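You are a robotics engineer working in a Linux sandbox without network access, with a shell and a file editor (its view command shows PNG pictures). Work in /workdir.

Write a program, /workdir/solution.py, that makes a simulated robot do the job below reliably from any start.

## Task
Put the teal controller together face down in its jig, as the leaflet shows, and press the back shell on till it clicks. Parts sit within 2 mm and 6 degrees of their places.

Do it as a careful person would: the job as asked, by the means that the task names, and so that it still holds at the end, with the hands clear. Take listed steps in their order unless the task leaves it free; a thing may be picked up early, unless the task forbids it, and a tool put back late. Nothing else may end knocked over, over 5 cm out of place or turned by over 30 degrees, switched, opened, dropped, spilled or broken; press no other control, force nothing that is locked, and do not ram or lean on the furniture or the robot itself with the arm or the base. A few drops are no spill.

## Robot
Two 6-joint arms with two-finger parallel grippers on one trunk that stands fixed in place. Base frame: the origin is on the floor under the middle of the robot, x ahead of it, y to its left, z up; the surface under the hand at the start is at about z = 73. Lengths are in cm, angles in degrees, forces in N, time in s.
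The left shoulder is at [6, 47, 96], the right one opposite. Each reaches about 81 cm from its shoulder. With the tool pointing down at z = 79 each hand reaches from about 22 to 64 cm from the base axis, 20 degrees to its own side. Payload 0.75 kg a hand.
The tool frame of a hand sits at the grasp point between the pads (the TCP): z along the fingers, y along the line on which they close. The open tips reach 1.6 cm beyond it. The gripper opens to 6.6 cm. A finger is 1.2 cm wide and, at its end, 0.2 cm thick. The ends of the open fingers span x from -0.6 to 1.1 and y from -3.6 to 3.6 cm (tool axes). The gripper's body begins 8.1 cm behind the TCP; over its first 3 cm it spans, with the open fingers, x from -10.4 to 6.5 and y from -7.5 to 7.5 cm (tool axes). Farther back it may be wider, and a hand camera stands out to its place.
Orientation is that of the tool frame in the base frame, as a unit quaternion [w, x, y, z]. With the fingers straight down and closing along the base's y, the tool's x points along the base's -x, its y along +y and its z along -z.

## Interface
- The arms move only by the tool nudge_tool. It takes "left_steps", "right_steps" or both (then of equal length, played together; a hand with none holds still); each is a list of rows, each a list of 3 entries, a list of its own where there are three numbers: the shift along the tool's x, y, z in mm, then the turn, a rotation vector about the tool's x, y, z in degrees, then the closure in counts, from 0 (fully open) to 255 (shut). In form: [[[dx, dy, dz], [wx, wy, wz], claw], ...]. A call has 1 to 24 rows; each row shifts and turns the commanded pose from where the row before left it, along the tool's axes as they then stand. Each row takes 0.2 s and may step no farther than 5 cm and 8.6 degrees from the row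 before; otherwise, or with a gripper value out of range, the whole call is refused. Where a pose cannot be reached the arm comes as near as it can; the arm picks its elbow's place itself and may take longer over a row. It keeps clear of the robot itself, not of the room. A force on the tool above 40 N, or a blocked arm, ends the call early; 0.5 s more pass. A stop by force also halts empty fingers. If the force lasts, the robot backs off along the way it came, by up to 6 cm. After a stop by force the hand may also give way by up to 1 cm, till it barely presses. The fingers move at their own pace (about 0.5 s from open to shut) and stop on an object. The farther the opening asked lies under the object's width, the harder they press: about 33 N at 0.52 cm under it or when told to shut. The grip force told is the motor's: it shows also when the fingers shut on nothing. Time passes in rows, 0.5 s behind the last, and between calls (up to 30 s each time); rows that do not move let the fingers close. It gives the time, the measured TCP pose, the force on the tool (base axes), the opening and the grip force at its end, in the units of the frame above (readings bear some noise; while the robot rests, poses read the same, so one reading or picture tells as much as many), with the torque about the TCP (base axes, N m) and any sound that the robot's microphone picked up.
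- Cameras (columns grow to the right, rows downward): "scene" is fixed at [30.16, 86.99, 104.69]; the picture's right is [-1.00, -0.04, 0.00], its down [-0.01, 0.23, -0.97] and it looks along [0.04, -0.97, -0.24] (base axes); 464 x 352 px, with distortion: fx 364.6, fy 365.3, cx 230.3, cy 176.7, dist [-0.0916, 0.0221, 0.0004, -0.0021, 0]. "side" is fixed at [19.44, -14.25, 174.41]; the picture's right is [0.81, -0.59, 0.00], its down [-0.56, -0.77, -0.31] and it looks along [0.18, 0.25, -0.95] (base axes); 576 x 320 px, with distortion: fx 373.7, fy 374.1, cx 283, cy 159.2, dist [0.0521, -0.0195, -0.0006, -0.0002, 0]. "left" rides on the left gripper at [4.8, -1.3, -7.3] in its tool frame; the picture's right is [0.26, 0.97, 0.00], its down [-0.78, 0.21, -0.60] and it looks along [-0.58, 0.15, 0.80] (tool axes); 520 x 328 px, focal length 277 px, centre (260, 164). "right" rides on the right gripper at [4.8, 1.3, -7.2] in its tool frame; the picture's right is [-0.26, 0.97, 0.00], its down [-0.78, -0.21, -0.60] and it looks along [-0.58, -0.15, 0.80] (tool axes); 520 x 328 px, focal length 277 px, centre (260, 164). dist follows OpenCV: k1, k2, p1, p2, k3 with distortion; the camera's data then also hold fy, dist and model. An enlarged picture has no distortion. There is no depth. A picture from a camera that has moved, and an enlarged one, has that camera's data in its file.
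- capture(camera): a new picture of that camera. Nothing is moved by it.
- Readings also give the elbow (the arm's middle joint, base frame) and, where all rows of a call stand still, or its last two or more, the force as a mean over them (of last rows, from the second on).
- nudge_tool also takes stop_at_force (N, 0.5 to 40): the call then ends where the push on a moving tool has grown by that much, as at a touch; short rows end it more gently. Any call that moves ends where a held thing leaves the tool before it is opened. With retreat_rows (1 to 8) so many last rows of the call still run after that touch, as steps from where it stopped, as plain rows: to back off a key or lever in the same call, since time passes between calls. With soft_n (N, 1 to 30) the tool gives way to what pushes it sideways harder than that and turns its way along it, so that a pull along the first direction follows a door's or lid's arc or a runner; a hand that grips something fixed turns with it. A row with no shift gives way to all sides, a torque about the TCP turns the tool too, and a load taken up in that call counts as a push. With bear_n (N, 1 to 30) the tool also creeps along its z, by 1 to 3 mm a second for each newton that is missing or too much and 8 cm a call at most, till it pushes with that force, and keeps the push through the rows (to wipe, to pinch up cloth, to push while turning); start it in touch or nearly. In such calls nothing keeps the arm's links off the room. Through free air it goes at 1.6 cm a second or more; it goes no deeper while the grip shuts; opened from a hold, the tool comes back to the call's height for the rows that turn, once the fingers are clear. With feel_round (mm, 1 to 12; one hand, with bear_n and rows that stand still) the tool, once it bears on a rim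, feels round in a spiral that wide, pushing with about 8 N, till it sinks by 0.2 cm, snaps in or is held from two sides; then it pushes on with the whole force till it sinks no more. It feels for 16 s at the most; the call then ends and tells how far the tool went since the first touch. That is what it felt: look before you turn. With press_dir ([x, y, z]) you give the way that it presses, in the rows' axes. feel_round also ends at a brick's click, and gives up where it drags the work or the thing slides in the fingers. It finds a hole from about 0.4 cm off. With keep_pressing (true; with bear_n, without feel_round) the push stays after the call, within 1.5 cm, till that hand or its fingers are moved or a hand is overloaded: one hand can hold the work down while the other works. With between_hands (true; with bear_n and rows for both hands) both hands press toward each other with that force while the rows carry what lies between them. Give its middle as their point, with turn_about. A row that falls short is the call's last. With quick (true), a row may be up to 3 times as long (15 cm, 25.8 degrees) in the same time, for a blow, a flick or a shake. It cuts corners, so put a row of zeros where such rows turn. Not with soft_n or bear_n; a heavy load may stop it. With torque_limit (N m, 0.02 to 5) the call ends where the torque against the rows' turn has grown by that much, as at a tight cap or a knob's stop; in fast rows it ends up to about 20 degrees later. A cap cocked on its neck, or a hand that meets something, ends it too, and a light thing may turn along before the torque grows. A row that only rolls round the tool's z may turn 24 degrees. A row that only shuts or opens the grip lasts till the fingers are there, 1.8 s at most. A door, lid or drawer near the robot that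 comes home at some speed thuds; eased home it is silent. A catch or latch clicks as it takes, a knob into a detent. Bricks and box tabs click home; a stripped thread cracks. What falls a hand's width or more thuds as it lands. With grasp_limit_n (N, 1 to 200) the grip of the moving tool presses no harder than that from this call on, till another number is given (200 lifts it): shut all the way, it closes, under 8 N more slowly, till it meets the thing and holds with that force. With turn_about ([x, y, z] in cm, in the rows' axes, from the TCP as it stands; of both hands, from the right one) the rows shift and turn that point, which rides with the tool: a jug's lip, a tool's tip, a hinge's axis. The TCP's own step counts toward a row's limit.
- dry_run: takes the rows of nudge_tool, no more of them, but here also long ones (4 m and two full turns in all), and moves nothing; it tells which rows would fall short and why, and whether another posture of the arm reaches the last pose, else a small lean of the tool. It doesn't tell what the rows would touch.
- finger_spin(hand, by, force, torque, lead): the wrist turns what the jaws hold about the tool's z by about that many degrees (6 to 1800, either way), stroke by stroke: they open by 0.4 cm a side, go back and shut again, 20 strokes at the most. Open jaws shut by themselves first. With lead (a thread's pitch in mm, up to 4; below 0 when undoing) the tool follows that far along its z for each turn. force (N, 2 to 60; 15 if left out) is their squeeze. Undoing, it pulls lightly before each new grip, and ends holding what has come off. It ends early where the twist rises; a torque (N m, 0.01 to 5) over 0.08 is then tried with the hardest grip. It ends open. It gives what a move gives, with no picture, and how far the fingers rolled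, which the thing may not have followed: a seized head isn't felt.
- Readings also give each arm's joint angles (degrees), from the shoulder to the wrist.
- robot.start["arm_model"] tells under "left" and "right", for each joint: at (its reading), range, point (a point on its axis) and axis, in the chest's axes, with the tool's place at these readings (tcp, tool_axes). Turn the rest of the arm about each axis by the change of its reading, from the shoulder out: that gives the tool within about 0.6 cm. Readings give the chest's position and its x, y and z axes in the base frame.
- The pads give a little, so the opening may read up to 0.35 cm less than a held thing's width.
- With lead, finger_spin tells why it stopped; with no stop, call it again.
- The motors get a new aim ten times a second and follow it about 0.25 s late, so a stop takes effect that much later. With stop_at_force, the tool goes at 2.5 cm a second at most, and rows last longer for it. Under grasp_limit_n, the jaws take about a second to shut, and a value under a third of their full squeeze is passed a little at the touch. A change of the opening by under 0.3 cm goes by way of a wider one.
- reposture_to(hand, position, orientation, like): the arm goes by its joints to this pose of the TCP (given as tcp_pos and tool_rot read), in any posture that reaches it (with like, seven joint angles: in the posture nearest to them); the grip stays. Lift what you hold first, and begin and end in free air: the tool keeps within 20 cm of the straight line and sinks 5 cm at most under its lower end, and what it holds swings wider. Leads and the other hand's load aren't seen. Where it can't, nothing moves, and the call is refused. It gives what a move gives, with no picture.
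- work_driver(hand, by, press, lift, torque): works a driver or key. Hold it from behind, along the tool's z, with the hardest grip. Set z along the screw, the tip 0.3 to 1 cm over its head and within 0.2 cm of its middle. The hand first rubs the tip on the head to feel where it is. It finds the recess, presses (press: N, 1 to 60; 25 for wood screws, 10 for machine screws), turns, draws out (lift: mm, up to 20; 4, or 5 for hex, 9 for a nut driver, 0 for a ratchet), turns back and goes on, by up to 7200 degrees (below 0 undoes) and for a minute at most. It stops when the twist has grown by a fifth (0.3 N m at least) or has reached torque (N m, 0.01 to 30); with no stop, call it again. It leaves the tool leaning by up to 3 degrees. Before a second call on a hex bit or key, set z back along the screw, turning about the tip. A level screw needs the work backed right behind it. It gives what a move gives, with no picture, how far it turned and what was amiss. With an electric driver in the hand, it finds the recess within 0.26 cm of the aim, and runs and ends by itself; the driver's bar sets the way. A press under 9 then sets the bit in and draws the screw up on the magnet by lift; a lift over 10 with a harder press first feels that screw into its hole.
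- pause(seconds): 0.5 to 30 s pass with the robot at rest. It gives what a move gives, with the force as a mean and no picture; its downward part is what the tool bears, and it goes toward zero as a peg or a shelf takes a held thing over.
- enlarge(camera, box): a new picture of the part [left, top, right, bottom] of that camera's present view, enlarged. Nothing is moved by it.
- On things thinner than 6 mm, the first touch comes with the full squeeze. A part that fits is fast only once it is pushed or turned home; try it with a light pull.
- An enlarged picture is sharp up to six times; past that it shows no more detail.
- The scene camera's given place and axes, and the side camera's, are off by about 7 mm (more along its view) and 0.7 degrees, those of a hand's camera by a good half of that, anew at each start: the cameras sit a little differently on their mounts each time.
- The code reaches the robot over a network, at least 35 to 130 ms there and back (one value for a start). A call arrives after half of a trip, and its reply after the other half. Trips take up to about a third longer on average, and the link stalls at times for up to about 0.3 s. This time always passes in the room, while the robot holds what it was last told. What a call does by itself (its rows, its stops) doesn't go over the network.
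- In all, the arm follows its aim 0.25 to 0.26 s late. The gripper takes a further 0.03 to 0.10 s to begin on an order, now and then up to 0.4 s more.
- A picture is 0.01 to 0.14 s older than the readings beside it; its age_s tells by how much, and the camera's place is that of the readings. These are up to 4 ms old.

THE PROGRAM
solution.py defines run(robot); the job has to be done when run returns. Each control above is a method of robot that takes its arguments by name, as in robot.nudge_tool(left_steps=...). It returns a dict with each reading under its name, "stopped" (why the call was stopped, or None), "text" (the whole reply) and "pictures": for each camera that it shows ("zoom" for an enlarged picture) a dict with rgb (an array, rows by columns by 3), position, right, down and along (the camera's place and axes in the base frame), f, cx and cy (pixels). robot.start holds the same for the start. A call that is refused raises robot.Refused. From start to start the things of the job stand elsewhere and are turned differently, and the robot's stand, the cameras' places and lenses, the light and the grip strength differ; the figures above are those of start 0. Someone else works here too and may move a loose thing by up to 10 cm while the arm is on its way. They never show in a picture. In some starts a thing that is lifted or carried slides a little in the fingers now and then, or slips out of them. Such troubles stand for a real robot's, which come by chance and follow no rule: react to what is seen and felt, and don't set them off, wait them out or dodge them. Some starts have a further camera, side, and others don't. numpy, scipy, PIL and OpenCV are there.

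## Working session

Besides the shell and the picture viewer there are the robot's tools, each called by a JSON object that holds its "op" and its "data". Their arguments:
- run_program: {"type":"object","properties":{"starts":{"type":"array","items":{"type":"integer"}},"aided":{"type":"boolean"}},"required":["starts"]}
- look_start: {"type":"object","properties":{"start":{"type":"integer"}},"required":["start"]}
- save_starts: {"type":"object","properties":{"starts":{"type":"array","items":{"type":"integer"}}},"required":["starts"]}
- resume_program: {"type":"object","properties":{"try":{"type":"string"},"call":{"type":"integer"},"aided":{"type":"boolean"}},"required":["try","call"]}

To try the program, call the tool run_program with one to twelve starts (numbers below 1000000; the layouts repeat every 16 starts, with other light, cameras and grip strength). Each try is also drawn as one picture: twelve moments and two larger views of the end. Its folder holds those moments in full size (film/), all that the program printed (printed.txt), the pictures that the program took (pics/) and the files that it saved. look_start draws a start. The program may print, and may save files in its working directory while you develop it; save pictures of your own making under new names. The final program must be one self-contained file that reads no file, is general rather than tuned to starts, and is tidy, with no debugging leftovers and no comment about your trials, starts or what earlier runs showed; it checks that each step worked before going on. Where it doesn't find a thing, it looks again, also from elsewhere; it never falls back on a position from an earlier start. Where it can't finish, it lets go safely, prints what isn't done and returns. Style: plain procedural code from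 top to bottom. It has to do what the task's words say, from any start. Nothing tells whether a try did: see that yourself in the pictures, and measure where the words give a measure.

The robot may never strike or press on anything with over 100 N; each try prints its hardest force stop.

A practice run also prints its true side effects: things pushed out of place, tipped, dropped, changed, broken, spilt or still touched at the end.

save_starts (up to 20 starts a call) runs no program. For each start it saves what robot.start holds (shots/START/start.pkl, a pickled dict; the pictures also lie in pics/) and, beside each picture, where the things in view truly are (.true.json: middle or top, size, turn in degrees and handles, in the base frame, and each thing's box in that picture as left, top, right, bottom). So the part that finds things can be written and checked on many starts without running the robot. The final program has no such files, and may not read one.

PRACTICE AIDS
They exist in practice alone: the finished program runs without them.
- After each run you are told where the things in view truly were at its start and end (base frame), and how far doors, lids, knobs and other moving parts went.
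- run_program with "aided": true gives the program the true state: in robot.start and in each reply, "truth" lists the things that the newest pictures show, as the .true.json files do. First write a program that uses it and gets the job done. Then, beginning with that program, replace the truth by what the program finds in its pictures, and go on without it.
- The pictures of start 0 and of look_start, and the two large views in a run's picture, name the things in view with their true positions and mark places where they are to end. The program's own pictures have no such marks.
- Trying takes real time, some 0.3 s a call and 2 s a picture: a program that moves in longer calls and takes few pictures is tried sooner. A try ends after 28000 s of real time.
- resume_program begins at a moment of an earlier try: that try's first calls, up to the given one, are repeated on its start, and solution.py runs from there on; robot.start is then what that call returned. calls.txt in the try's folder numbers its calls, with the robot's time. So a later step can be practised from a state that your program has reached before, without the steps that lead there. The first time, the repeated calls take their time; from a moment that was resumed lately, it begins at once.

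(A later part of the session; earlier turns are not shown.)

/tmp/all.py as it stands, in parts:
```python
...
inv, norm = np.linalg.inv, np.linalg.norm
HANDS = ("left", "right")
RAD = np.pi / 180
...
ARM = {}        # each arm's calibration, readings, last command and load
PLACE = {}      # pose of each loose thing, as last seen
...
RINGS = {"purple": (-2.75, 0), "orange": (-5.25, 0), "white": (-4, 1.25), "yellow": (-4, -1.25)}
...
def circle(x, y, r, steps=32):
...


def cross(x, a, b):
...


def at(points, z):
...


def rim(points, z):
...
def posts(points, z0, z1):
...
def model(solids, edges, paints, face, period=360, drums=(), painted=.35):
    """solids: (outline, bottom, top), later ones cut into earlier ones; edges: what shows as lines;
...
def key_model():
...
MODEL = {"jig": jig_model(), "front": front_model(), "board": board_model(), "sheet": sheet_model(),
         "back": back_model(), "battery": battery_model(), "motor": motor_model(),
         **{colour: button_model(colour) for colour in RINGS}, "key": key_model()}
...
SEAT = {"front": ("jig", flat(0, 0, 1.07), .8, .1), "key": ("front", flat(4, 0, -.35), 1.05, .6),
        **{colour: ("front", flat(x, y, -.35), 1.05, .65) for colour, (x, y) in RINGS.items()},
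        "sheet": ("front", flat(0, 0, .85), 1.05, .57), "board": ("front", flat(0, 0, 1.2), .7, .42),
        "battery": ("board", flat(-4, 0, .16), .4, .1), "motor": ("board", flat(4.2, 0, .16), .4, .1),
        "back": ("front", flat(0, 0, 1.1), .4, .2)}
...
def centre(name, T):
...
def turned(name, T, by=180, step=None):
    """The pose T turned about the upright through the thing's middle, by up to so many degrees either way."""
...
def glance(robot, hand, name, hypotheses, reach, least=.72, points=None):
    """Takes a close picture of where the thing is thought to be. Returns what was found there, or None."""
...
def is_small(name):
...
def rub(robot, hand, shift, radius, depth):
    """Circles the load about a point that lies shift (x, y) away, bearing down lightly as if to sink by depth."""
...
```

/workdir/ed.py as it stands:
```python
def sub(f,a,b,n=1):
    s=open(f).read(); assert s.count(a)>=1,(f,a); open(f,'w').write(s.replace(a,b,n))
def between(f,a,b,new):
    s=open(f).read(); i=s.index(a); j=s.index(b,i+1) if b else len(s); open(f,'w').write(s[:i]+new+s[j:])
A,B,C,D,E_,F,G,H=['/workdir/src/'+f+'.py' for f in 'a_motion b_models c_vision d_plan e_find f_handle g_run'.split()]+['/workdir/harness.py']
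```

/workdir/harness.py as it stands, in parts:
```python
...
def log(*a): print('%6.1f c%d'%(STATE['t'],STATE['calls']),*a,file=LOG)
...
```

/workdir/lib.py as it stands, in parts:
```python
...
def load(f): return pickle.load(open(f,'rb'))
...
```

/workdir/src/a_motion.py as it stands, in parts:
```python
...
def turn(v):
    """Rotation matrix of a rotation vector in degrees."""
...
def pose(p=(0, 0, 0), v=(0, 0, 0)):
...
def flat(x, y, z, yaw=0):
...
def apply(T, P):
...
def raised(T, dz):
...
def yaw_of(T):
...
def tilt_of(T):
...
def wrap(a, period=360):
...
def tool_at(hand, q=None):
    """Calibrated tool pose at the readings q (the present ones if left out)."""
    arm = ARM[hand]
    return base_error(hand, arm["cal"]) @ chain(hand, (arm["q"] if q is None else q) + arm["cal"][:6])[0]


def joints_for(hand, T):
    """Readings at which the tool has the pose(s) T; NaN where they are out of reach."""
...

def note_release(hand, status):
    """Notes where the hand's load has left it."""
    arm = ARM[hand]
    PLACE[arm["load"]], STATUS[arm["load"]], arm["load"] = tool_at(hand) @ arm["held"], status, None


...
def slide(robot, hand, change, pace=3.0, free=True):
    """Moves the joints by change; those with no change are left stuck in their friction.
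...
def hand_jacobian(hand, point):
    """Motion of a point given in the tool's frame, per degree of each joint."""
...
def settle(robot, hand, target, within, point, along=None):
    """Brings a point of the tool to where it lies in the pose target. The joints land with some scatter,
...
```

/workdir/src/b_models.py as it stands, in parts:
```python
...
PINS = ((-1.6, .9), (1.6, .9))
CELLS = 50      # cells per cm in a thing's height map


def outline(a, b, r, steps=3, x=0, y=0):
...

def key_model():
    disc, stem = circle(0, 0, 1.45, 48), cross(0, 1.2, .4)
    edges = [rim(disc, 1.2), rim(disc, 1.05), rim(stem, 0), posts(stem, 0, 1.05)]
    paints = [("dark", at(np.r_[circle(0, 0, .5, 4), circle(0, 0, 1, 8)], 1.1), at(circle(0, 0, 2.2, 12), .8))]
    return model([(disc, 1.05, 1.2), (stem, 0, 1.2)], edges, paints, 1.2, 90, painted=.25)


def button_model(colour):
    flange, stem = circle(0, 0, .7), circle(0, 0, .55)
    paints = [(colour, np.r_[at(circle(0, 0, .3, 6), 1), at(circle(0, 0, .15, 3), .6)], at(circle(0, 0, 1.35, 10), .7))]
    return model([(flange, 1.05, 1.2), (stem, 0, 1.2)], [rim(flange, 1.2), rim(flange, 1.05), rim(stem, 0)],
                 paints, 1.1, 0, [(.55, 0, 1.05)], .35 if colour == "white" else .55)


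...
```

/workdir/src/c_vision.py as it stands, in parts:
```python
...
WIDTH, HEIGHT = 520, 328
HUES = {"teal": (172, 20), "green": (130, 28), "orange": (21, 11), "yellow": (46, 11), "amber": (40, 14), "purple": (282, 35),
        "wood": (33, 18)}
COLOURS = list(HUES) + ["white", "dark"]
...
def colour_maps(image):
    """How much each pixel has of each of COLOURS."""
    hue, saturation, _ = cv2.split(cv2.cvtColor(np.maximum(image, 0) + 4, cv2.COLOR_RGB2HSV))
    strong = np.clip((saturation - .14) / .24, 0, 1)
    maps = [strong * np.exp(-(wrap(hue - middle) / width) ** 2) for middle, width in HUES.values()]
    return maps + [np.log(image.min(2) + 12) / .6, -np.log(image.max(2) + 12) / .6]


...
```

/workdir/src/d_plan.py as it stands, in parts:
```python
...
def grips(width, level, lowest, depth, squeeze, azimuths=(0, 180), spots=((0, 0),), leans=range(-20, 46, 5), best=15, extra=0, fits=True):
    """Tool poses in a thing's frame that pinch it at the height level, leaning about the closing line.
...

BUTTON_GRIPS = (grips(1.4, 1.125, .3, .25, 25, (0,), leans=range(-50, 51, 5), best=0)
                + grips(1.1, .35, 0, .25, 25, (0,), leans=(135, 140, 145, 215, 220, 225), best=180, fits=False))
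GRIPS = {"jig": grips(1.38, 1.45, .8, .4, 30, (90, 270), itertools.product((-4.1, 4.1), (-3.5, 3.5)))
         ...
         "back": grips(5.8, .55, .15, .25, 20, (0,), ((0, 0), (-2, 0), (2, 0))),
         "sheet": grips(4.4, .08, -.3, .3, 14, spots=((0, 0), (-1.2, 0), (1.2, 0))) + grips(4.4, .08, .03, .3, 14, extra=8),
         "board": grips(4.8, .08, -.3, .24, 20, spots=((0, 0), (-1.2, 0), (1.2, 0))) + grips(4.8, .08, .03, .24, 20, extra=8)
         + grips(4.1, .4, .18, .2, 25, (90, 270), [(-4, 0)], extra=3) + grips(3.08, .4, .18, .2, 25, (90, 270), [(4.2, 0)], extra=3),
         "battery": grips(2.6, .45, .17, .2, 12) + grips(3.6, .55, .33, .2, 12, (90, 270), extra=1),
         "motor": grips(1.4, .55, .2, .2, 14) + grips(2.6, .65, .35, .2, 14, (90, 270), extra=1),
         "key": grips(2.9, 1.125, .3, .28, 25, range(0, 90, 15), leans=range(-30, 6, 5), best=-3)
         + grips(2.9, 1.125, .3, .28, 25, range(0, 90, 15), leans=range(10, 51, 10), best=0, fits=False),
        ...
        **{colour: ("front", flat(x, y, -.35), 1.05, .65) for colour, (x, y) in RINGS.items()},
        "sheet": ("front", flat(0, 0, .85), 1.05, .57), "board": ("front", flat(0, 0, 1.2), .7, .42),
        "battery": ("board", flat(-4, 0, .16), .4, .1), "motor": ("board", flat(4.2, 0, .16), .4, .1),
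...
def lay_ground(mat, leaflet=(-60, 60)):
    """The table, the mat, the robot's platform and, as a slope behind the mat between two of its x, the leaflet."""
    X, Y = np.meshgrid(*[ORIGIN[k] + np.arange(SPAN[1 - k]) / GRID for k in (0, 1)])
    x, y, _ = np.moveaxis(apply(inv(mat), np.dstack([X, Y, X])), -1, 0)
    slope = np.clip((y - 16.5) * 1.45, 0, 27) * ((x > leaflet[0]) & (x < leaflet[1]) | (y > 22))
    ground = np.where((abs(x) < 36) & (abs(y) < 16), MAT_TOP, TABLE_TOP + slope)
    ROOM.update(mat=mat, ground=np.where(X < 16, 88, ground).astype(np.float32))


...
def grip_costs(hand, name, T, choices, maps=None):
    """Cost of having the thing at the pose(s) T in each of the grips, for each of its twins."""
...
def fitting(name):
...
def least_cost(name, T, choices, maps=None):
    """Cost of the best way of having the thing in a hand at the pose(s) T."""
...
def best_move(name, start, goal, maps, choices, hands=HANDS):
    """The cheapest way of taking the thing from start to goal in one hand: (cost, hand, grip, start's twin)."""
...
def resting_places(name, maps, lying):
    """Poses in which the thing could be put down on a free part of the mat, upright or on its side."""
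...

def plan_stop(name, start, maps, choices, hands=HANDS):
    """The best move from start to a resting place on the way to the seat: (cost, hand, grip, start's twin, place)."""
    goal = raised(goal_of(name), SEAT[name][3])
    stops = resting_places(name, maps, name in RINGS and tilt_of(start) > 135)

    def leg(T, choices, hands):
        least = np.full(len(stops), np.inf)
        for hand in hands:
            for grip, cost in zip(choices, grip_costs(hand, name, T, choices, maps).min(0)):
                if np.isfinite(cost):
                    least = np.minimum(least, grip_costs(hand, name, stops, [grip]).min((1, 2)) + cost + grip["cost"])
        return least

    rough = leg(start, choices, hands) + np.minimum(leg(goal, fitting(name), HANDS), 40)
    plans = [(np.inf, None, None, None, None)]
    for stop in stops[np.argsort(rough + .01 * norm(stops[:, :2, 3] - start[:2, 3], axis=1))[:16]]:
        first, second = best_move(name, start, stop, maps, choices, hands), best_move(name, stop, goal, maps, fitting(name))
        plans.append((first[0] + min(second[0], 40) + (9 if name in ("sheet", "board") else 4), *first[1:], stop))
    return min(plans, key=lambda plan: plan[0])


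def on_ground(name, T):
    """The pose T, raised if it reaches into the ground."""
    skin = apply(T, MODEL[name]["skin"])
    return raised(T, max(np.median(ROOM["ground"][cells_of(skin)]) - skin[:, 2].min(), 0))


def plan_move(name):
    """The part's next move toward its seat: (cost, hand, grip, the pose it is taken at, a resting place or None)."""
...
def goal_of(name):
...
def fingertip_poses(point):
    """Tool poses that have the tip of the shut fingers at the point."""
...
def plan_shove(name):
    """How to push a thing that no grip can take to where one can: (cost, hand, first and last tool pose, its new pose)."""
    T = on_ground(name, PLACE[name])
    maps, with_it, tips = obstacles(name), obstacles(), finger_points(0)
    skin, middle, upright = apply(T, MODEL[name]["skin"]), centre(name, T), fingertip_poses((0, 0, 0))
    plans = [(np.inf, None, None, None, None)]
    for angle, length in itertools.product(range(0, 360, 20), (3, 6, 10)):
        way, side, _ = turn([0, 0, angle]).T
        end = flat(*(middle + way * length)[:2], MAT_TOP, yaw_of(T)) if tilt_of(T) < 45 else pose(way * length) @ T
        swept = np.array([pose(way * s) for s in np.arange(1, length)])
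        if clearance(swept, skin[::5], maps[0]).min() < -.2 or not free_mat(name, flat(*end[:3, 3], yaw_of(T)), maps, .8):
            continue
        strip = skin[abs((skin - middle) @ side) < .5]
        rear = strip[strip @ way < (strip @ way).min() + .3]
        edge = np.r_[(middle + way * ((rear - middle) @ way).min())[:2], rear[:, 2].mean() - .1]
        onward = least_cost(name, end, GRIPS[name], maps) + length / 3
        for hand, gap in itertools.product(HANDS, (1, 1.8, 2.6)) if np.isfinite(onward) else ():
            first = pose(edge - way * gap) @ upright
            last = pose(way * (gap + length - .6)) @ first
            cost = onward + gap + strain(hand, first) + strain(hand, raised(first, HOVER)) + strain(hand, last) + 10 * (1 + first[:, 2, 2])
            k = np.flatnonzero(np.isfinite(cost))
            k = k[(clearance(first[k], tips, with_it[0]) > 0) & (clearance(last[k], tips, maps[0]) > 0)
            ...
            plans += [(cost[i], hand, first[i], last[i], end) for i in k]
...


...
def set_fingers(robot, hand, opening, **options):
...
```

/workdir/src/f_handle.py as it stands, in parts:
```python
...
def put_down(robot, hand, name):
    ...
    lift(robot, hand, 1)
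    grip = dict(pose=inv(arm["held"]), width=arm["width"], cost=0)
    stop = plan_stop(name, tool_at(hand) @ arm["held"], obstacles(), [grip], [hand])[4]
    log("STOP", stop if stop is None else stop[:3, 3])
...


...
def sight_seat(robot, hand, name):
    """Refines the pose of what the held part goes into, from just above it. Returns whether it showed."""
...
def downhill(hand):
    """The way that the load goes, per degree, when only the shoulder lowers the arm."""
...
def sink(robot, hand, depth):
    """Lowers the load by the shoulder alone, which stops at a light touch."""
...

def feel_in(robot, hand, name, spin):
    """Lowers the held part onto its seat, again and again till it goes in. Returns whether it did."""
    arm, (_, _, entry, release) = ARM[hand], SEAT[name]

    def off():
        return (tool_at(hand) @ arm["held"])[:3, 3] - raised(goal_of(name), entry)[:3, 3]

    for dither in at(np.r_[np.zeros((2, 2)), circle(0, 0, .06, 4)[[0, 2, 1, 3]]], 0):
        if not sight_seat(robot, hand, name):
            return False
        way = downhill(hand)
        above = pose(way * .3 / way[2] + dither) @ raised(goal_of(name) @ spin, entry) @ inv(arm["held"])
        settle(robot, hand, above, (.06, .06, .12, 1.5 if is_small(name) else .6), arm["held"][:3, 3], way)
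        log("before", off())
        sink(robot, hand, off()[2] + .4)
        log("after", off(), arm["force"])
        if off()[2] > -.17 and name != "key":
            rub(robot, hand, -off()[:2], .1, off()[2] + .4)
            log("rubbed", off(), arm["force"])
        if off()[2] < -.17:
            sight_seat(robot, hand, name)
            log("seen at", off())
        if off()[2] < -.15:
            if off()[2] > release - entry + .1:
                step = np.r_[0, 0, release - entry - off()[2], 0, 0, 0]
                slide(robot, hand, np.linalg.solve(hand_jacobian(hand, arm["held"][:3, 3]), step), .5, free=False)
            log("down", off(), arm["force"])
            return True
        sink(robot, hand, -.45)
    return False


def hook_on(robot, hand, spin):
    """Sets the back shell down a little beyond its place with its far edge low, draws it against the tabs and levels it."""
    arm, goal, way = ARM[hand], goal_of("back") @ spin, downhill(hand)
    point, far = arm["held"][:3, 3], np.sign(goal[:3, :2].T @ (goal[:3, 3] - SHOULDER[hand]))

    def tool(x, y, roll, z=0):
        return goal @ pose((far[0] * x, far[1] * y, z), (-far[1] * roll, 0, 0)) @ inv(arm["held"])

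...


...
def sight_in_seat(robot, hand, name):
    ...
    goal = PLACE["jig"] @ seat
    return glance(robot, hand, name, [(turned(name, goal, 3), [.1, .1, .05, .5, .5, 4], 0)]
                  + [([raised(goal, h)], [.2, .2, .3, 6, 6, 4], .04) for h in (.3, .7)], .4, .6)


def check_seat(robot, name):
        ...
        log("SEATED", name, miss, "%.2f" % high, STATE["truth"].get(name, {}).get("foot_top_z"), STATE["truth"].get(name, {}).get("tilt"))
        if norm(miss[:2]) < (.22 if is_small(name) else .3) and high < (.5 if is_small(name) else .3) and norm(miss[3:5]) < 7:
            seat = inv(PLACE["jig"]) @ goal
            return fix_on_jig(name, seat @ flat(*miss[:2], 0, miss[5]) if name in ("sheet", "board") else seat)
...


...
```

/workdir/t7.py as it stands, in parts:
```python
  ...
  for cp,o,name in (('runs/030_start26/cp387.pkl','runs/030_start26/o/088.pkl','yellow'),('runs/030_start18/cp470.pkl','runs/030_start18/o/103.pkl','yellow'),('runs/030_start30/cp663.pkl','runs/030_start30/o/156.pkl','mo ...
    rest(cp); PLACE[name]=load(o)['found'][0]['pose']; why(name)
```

View /workdir/v/a.png

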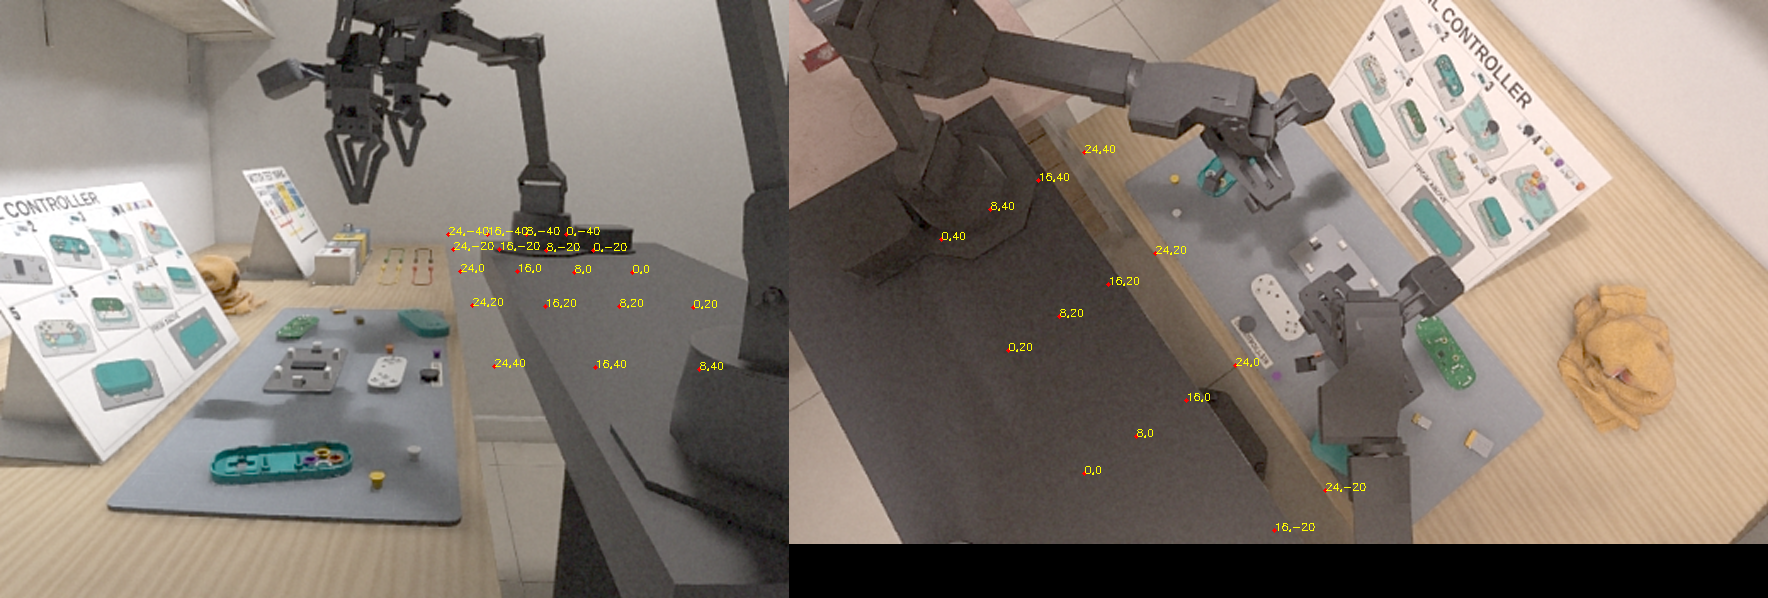

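```bash
cd /workdir && python3 - <<'E'
from ed import *
# models
sub(B,'''def key_model():
    disc, stem = circle(0, 0, 1.45, 48), cross(0, 1.2, .4)
    edges = [rim(disc, 1.2), rim(disc, 1.05), rim(stem, 0), posts(stem, 0, 1.05)]''','''def key_model():
    disc, stem = circle(0, 0, 1.45, 48), cross(0, 1.2, .4)
    edges = [BLOOM * e for e in (rim(disc, 1.2), rim(disc, 1.05), rim(stem, 0), posts(stem, 0, 1.05))]''')
sub(B,'''    return model([(flange, 1.05, 1.2), (stem, 0, 1.2)], [rim(flange, 1.2), rim(flange, 1.05), rim(stem, 0)],
                 paints, 1.1, 0, [(.55, 0, 1.05)], .35 if colour == "white" else .55)''','''    edges = [BLOOM * e for e in (rim(flange, 1.2), rim(flange, 1.05), rim(stem, 0))]
    return model([(flange, 1.05, 1.2), (stem, 0, 1.2)], edges, paints, 1.1, 0, [(BLOOM * .55, 0, 1.05)],
                 .35 if colour == "white" else .55)''')
sub(B,"CELLS = 50      # cells per cm in a thing's height map\n","CELLS = 50      # cells per cm in a thing's height map\nBLOOM = 1.011   # small things show a little larger than they are\n")
# colours
sub(C,'''HUES = {"teal": (172, 20), "green": (130, 28), "orange": (21, 11), "yellow": (46, 11), "amber": (40, 14), "purple": (282, 35),
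        "wood": (33, 18)}''','''# colour: (its hue, the spread of that, the saturation at which it begins to count)
HUES = {"teal": (172, 20, .14), "green": (130, 28, .14), "orange": (21, 11, .14), "yellow": (44, 11, .14),
        "amber": (40, 14, .14), "purple": (285, 30, .06), "wood": (33, 18, .14)}''')
sub(C,'''    strong = np.clip((saturation - .14) / .24, 0, 1)
    maps = [strong * np.exp(-(wrap(hue - middle) / width) ** 2) for middle, width in HUES.values()]''','''    maps = [np.clip((saturation - pale) / (pale + .1), 0, 1) * np.exp(-(wrap(hue - middle) / width) ** 2)
            for middle, width, pale in HUES.values()]''')
# grips
sub(D,'''BUTTON_GRIPS = (grips(1.4, 1.125, .3, .25, 25, (0,), leans=range(-50, 51, 5), best=0)
''','''STEEP = (-45, -35, -25, 50, 55, 60)
BUTTON_GRIPS = (grips(1.4, 1.125, .3, .25, 25, (0,), leans=range(-50, 51, 5), best=10)
                + grips(1.4, 1.125, 0, .25, 25, (0,), leans=range(60, 121, 10), best=80, fits=False)
                + grips(1.4, 1.125, 0, .25, 25, (0,), leans=range(-120, -59, 10), best=-80, fits=False)
''')
sub(D,'grips(4.4, .08, -.3, .3, 14, spots','grips(4.4, .08, -.22, .26, 14, spots')
sub(D,'grips(4.8, .08, -.3, .24, 20, spots','grips(4.8, .08, -.2, .24, 20, spots')
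sub(D,'''grips(3.6, .55, .33, .2, 12, (90, 270), extra=1),''','''grips(3.6, .55, .33, .2, 12, (90, 270), extra=1)
         + grips(2.6, .55, .17, .2, 12, leans=STEEP, fits=False) + grips(3.6, .55, .17, .2, 12, (90, 270), leans=STEEP, fits=False),''')
sub(D,'''grips(2.6, .65, .35, .2, 14, (90, 270), extra=1),''','''grips(2.6, .65, .35, .2, 14, (90, 270), extra=1)
         + grips(1.4, .65, .2, .2, 14, leans=STEEP, fits=False) + grips(2.6, .65, .2, .2, 14, (90, 270), leans=STEEP, fits=False),''')
sub(D,'"sheet": ("front", flat(0, 0, .85), 1.05, .57)','"sheet": ("front", flat(0, 0, .85), 1.05, .66)')
sub(D,'X < 16, 88','X < 17, 88')
between(D,'def plan_stop(','def on_ground(','''def plan_stop(name, start, maps, choices, hands=HANDS, lying=False):
    """The best move from start to a resting place on the way to the seat: (cost, hand, grip, start's twin, place)."""
    goal, stops = raised(goal_of(name), SEAT[name][3]), resting_places(name, maps, lying)

    def leg(T, choices, hands):
        least = np.full(len(stops), np.inf)
        for hand in hands:
            for grip, cost in zip(choices, grip_costs(hand, name, T, choices, maps).min(0)):
                if np.isfinite(cost):
                    least = np.minimum(least, grip_costs(hand, name, stops, [grip]).min((1, 2)) + cost + grip["cost"])
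        return least

    onward = np.minimum(leg(goal, fitting(name), HANDS), 25 + least_cost(name, stops, fitting(name)[::7]))
    rough = leg(start, choices, hands) + onward + .01 * norm(stops[:, :2, 3] - start[:2, 3], axis=1)
    plans = [(np.inf, None, None, None, None)]
    for k in np.argsort(rough)[:200]:
        if np.isfinite(rough[k]) and np.isfinite([plan[0] for plan in plans]).sum() < 12:
            first = best_move(name, start, stops[k], maps, choices, hands)
            second = min(best_move(name, stops[k], goal, maps, fitting(name))[0], 25 + least_cost(name, stops[k], fitting(name), maps))
            plans.append((first[0] + second + (9 if name in ("sheet", "board") else 4), *first[1:], stops[k]))
    best = min(plans, key=lambda plan: plan[0])
    if np.isinf(best[0]) and name in RINGS and not lying:
        return plan_stop(name, start, maps, choices, hands, True)
    return best


''')
sub(D,'''    skin, middle, upright = apply(T, MODEL[name]["skin"]), centre(name, T), fingertip_poses((0, 0, 0))
''','''    skin, middle, upright = apply(T, MODEL[name]["skin"]), centre(name, T), fingertip_poses((0, 0, 0))
    climb = .8 if 10 < tilt_of(T) < 45 else .2      # a thing that leans on a step can be pushed up it
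''')
sub(D,'maps[0]).min() < -.2 or','maps[0]).min() < -climb or')
# handling
sub(F,'''    grip = dict(pose=inv(arm["held"]), width=arm["width"], cost=0)
''','''    grip = dict(pose=inv(arm["held"]) @ pose((0, 0, -.6)), width=arm["width"], cost=0)
''')
sub(F,'''    note_release(hand, status)
    set_fingers(robot, hand, ARM[hand]["width"] + .6)
''','''    arm = ARM[hand]
    narrow = status == "laid" and arm["load"] in ("sheet", "board")     # wider fingers would wedge in the shell
    note_release(hand, status)
    set_fingers(robot, hand, arm["opening"] + .34 if narrow else arm["width"] + .6)
''')
between(F,'def feel_in(','def hook_on(','''def feel_in(robot, hand, name, spin):
    """Lowers the held part onto its seat, again and again till it goes in. Returns whether it did."""
    arm, (_, _, entry, release) = ARM[hand], SEAT[name]
    point, inside, step = arm["held"][:3, 3], -min(.28, entry - .2), .1 if name == "key" else .06

    def off():
        return (tool_at(hand) @ arm["held"])[:3, 3] - raised(goal_of(name), entry)[:3, 3]

    for dither in ((0, 0), (0, 0), (1, 0), (-1, 0), (0, 1), (0, -1)):
        if not sight_seat(robot, hand, name):
            return False
        way, aside = downhill(hand), turn([0, 0, yaw_of(tool_at(hand))])[:, :2] @ dither * step
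        above = pose(way * .3 / way[2] + aside) @ raised(goal_of(name) @ spin, entry) @ inv(arm["held"])
        settle(robot, hand, above, (.06, .06, .12, 1.5 if is_small(name) else .6), point, way)
        log("before", off())
        sink(robot, hand, off()[2] + .4)
        log("after", off(), arm["force"])
        if inside < off()[2] < -.1:
            sink(robot, hand, .3)
            log("further", off(), arm["force"])
        if off()[2] > inside and name != "key":
            rub(robot, hand, -off()[:2], .1, off()[2] + .45)
            log("rubbed", off(), arm["force"])
        if off()[2] < inside:
            sight_seat(robot, hand, name)
            log("seen at", off())
        if off()[2] < inside + .03:
            for _ in range(3):
                rise = release - entry - off()[2]
                if rise < -.12 or rise > .08 and name in ("sheet", "board"):
                    slide(robot, hand, np.linalg.solve(hand_jacobian(hand, point), [0, 0, rise, 0, 0, 0]), .5, free=False)
            log("down", off(), arm["force"])
            return True
        sink(robot, hand, -.45)
    return False


''')
sub(F,'''    return glance(robot, hand, name, [(turned(name, goal, 3), [.1, .1, .05, .5, .5, 4], 0)]
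                  + [([raised(goal, h)], [.2, .2, .3, 6, 6, 4], .04) for h in (.3, .7)], .4, .6)
''','''    amiss = [raised(goal, h) for h in (.3, .7)]
    if is_small(name):
        amiss += [raised(goal, SEAT[name][2] - .3) @ pose(v=tip) for tip in at(circle(0, 0, 28, 6), 0)]
    return glance(robot, hand, name, [(turned(name, goal, 3), [.1, .1, .05, .5, .5, 4], 0)]
                  + [([T], [.2, .2, .3, 8, 8, 4], .04) for T in amiss], .4, .6)
''')
sub(F,'''        if norm(miss[:2]) < (.22 if is_small(name) else .3) and high < (.5 if is_small(name) else .3) and norm(miss[3:5]) < 7:
''','''        if found["seen"] > .72 and norm(miss[:2]) < (.22 if is_small(name) else .3) and abs(high) < .35 and norm(miss[3:5]) < 7:
''')
E
./chk.sh; cat >> t7.py <<'E'
    t=time.time(); p=plan_move(name); print('PLAN',p[0],p[1],p[2] and (p[2]['width'],np.arcsin(p[2]['pose'][2,0])/RAD),p[4] is not None and (p[4][:3,3],tilt_of(p[4])),time.time()-t)
    if p[4] is not None:
        PLACE[name]=p[4]; p=plan_move(name); print('THEN',p[0],p[1],p[2] and np.arcsin(p[2]['pose'][2,0])/RAD,p[4] is not None and (p[4][:3,3],tilt_of(p[4])))
    PLACE[name]=load(o)['found'][0]['pose']; print('shove',plan_shove(name)[:2])
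E
sed -i 's/; why(name)$//' t7.py; python3 t7.py; time python3 t4.py
```

```text
undefined set()
unused set()
PLAN 6.426596226126208 right (1.4, np.float64(79.99999999999999)) (array([34.98, -4.51, 74.3 ]), np.float64(90.0)) 20.280538320541382
THEN 2.415559646866577 right 39.999999999999986 False
shove (inf, None)
PLAN 6.681255476759593 left (1.4, np.float64(-79.99999999999999)) (array([39.88,  2.73, 74.3 ]), np.float64(90.0)) 13.826197147369385
THEN 2.4413073971668426 right 39.999999999999986 False
shove (inf, None)
PLAN inf left (1.4, np.float64(-20.000000000000007)) False 0.40448451042175293
shove (np.float64(3.816164381765848), 'right')
0 jig [47.  4.] -90 gain 0 [-1. -1.  0.  0.  0.  0.] 2 2.4s: fro 0L15 key 1L-15 pur 0L10 ora 0L15 whi 0L10 yel 0L10 she 0L15 boa 1R30 bat 4R45 mot 0R25 bac 1R25  3s
1 jig [57.6 23.3] -83 gain -0 [0. 0. 0. 0. 0. 0.] 0 2.3s: fro 0L15 key 0L-10 pur 0L10 ora 0L10 whi 0L10 yel 0L10 she 0L15 boa 6L40x bat 4R20* mot 0L15 bac 4L-15  4s
2 jig [56.7 -6.2] -73 gain 81 [  1.04  -3.45   0.     0.     0.   -18.  ] 10 2.6s: DRAG 0.4r fro 5L15* key 4L-5* pur 3R30 ora 5L45 whi 4L45 yel 1R25 she 0R25 boa 0R25 bat 3R25 mot 1R15x bac 0R25  6s
3 jig [52. -6.] -90 gain -0 [0. 0. 0. 0. 0. 0.] 7 2.6s: fro 6L20* key 0R-10 pur 2L35 ora 2L30 whi 2L35 yel 1R25 she 0R25 boa 0R25 bat 3R35x mot 0R20 bac 0R25  4s
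4 jig [47. -6.] -90 gain -0 [0. 0. 0. 0. 0. 0.] 1 2.4s: fro 2L30 key 2R-20 pur 1L25 ora 1L20 whi 1L25 yel 1L30 she 0R15 boa 0R15 bat 0R20 mot 0R10 bac 0R15  3s
5 jig [47. -6.] -90 gain -0 [0. 0. 0. 0. 0. 0.] 1 2.4s: fro 5L20* key 2R-20 pur 1L25 ora 1L20 whi 0R20 yel 1L30 she 0R15 boa 0R15 bat 1L25 mot 1R5 bac 0R15  3s
6 jig [53.  7.] -89 gain 3 [-2.05 -2.96  0.    0.    0.    0.  ] 3 2.5s: fro 1L20 key 2L-25 pur 0L15 ora 0L10 whi 0L15 yel 8R40* she 0L25 boa 16R15x* bat 4R15* mot 6R15* bac 4R15*  8s
7 jig [ 47. -11.] -90 gain -0 [0. 0. 0. 0. 0. 0.] 0 2.5s: fro 4L15* key 1R-15 pur 0R10 ora 2L30 whi 0R10 yel 0R15 she 0R15 boa 0R15 bat 0R15 mot 0R15 bac 0R15  4s
8 jig [54.2 -7.6] -86 gain 8 [  1.79  -3.13   0.     0.     0.   -12.  ] 4 2.4s: fro 5L15* key 6L-15* pur 2R25 ora 1R25 whi 2R30 yel 4R40 she 1R25 boa 1R25 bat 6L15* mot 1R20 bac 1R25  6s
9 jig [47. -6.] -90 gain -0 [0. 0. 0. 0. 0. 0.] 1 2.5s: fro 2L30 key 4L-5* pur 1L25 ora 0R20 whi 0R20 yel 1L30 she 0R15 boa 0R15 bat 0R20 mot 0R10 bac 0R15  5s
10 jig [54.8 -7.6] -80 gain 13 [ 1.45 -3.3   0.    0.    0.   -6.  ] 4 2.5s: SHOVE 8.1 left [-6.  0.] lean 30 fro 8L20* key 5L-5* pur 5L45 ora 1R30 whi 1R25 yel 1R25 she 2R30 boa 2R30 bat 6L15* mot 1R15x bac 2R30  7s
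11 jig [57. -6.] -90 gain 44 [ 4.6 -4.2  0.   0.   0.  -8. ] 5 2.6s: DRAG 0.4r fro 7L15* key 3R-25 pur 2R20 ora 6L45 whi 5L10* yel 4R40 she 0R15 boa 1R25 bat 0R25 mot 0R10 bac 0R15  5s
12 jig [46.3  4.2] -102 gain 0 [-0.77 -1.19  0.    0.    0.    0.  ] 1 2.4s: fro 0L20 key 10R40* pur 0L10 ora 1L20 whi 0L10 yel 0L10 she 0L20 boa 1R25 bat 2R35 mot 0R15 bac 1R25  4s
13 jig [ 52. -11.] -90 gain 0 [ 1. -1.  0.  0.  0.  0.] 1 2.2s: fro 6L30* key 0R-5 pur 2R30 ora 3R40 whi 4R40 yel 4L10* she 0R15 boa 0R15 bat 0R20 mot 0R20 bac 0R15  5s
14 jig [52. -1.] -90 gain 6 [-2. -3.  0.  0.  0.  6.] 6 2.3s: fro 3L35 key 5L-5* pur 1L30 ora 1L20 whi 1L25 yel 1L20 she 2R30 boa 2R30 bat 5R15* SHOVE inf None mot infL-20 bac 2R30  6s
15 jig [52. -1.] -90 gain 6 [-2. -3.  0.  0.  0.  6.] 6 2.3s: fro 2L35 key 1R-15 pur 1L25 ora 1L20 whi 1L25 yel 1L20 she 2R30 boa 2R30 bat 5R15* mot 1R25 bac 2R25  3s
real	1m17.609s
user	1m20.437s
sys	0m4.136s
```

```bash
cd /workdir; ls; wc -l src/*.py; cat solution.py; cat harness.py
```

```text
__pycache__
an1.py
brief.sh
cal1.py
cal2.py
cal2x.py
chk.sh
dev.py
ed.py
exp_hook.py
harness.py
lay.py
lib.py
m1.py
m2.py
m3.py
m4.py
m5.py
m6.py
m7.py
mfit.py
mont.py
pics
plot.py
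runs
shots
show.sh
solution.py
src
src_bak1
start0
sumry.py
t1.py
t10.py
t11.py
t2.py
t20.py
t21.py
t22.py
t23.py
t3.py
t4.py
t5.py
t6.py
t7.py
t8.py
t9.py
tools.py
v
  284 src/a_motion.py
  195 src/b_models.py
  330 src/c_vision.py
  347 src/d_plan.py
  291 src/e_find.py
  389 src/f_handle.py
  106 src/g_run.py
 1942 total
import glob
for _f in sorted(glob.glob('/workdir/src/[a-y]_*.py'))+['/workdir/harness.py']+glob.glob('/workdir/exp.py'): exec(compile(open(_f).read(),_f,'exec'))
# development harness: exec'd after the sources, logs to files
import pickle,time,traceback,os
LOG=open('log.txt','w',buffering=1)
STATE=dict(t=0,n=0,truth={},calls=0,views=[])
TRUE={'controller jig':'jig','front shell':'front','main board':'board','rubber key sheet':'sheet','back shell':'back','pouch battery':'battery','vibration motor':'motor','direction key':'key',
 **{c+' pad button':c for c in RINGS}}
np.set_printoptions(precision=2,suppress=True,linewidth=200)
def log(*a): print('%6.1f c%d'%(STATE['t'],STATE['calls']),*a,file=LOG)
class Spy:
    def __init__(s,r): s.r=r; s.start=r.start; s.Refused=r.Refused; s.see(r.start)
    def see(s,d):
        STATE['t']=d.get('time_s',STATE['t'])
        for t in d.get('truth') or []: STATE['truth'][TRUE.get(t['name'],t['name'])]=t
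    def __getattr__(s,k):
        f=getattr(s.r,k)
        def g(**kw):
            d=f(**kw); s.see(d); STATE['calls']+=1
            if d.get('stopped'): log('STOPPED',d['stopped'])
            for l in d.get('text','').split('\n'):
                if 'sound' in l.lower() or 'heard' in l or 'click' in l or 'thud' in l: log('SOUND',l)
            STATE['last']=d
            return d
        return g
def draw(view,items):
    im=(255*(np.clip(view['image'],0,255)/255)**.7).astype('u1')[...,::-1].copy()
    for m,T,col in items:
        m=MODEL[m] if isinstance(m,str) else m
        P,_=edge_points(m,inv(T)[:3,3],max(4*norm(T[:3,3])/view['f'],.02))
        for u in pixels(view,apply(T,P)):
            if 0<=u[0]<im.shape[1] and 0<=u[1]<im.shape[0]: im[int(u[1]),int(u[0])]=col
    return im
def slim(v): return {**{k:x for k,x in v.items() if k not in('colours','image','free')},'image':v['image'].astype('u1')}
def true_err(name,T):
    t=STATE['truth'].get(name)
    if not t: return ''
    return 'err %s yaw %.1f tilt(true) %s'%(centre(name,T)[:2]-t['centre'][:2],wrap(yaw_of(T)-t['yaw'],MODEL[name]['period'] or 1e-9),t['tilt'])+' z %.2f'%(T[2,3]-t['foot_top_z'][0])
os.makedirs('o',exist_ok=True)
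_recognise=recognise
def recognise(view,name,hypotheses,reach,covers=(),**kw):
    t=time.time(); f=_recognise(view,name,hypotheses,reach,covers,**kw); n=STATE['n']=STATE['n']+1
    im=draw(view,[(name,inv(camera(view))@x['pose'],(0,255,255)) for x in f[:1]])
    cv2.putText(im,'%d %s %.2f'%(n,name,f[0]['quality'] if f else 0),(3,322),0,.5,(0,255,0),1); cv2.imwrite('o/%03d.jpg'%n,im)
    pickle.dump(dict(view=slim(view),name=name,hyp=hypotheses,reach=reach,covers=covers,kw=kw,cal={h:ARM[h]['cal'] for h in HANDS},bal={h:ARM[h]['balance'] for h in HANDS},fitted=dict(FITTED),held={h:(ARM[h]['load'],ARM[h].get('held')) for h in HANDS},found=f,truth=STATE['truth'].get(name)),open('o/%03d.pkl'%n,'wb'))
    if f: x=f[0]; log('see#%d'%n,name,view['hand'][0],'r%.1f q %.2f seen %.2f paint %.2f share %.2f next %.2f'%(reach,x['quality'],x['seen'],x['paint'],x['share'],f[1]['quality'] if len(f)>1 else 0),x['pose'][:3,3],'yaw %.1f tilt %.1f'%(yaw_of(x['pose']),tilt_of(x['pose'])),'' if ARM[view['hand']]['load'] else true_err(name,x['pose']),'%.1fs'%(time.time()-t))
    else: log('see#%d'%n,name,'nothing')
    return f
_find_mat=find_mat
def find_mat(views):
    t=time.time(); _find_mat(views)
    pickle.dump(dict(views=[slim(v) for v in views],cal={h:ARM[h]['cal'] for h in HANDS},sightings=SIGHTINGS,spots=SPOTS,truth=STATE['truth']),open('survey.pkl','wb'))
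    log('mat',ROOM['mat'][:2,3],yaw_of(ROOM['mat']),STATE['truth'].get('project mat',{}).get('centre'),[ARM[h]['balance'] for h in HANDS],'%.1fs'%(time.time()-t))
_survey=survey
def survey(robot):
    r=_survey(robot)
    for h in HANDS: log('cal',h,ARM[h]['cal'])
    for n,T in PLACE.items(): log('found',n,T[:3,3],'%.0f'%yaw_of(T),true_err(n,T))
    return r
_take=take_readings
def take_readings(reply):
    _take(reply)
    for h in HANDS:
        a=ARM[h]
        if 'aim' in a and abs(a['aim']-a['q']).max()>STATE.get('devlim',3.5) or 'short' in reply.get('text',''):
            log('DEVIATE',h,'aim',a.get('aim'),'q',a['q'],[l for l in reply['text'].split('\n') if 'short' in l])
_follow=follow
def follow(robot,hand,path,*a,**k):
    if STATE.get('paths'): log('path',hand,ARM[hand]['q'],'\n',np.array(path).round(0))
    return _follow(robot,hand,path,*a,**k)

def checkpoint(label):
    log('CHECKPOINT',label)
    pickle.dump(dict(ARM=ARM,STATUS=STATUS,PLACE=PLACE,ROOM=ROOM,FITTED=FITTED,jig=MODEL['jig'],calls=STATE['calls'],label=label),open('cp%d.pkl'%STATE['calls'],'wb'))
def restore(robot,f):
    d=pickle.load(open(f,'rb'))
    for k in ('ARM','PLACE','ROOM','FITTED'): globals()[k].clear(); globals()[k].update(d[k])
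    STATUS.update(d.get('STATUS') or {n:'fitted' if n in FITTED and n!='jig' else 'loose' for n in MODEL})
    for a in ARM.values(): a.setdefault('troubled',False)
    MODEL['jig']=d['jig']; STATE['calls']=d['calls']
_run=run
def run(robot):
    robot=Spy(robot)
    try: (experiment if 'experiment' in globals() else _run)(robot)
    except Exception: log('CRASH',traceback.format_exc()); print('CRASH')
    log('END')

TRACE=[]
def trace(show,*a):
    if show is None: TRACE.append(a); return
    if show:
        for a in TRACE: print('   #',*a,file=LOG)
    TRACE.clear()
def shown(view,m,T,text):
    n=STATE['n']=STATE['n']+1; im=draw(view,[(m,T,(0,255,255))]); cv2.putText(im,'%d seat'%n,(3,322),0,.5,(0,255,0),1); cv2.imwrite('o/%03d.jpg'%n,im)
    pickle.dump(dict(view=slim(view),T=T,fitted=dict(FITTED),cal={h:ARM[h]['cal'] for h in HANDS},held={h:(ARM[h]['load'],ARM[h].get('held')) for h in HANDS}),open('o/%03d.pkl'%n,'wb'))
    log('see#%d'%n,text)
```

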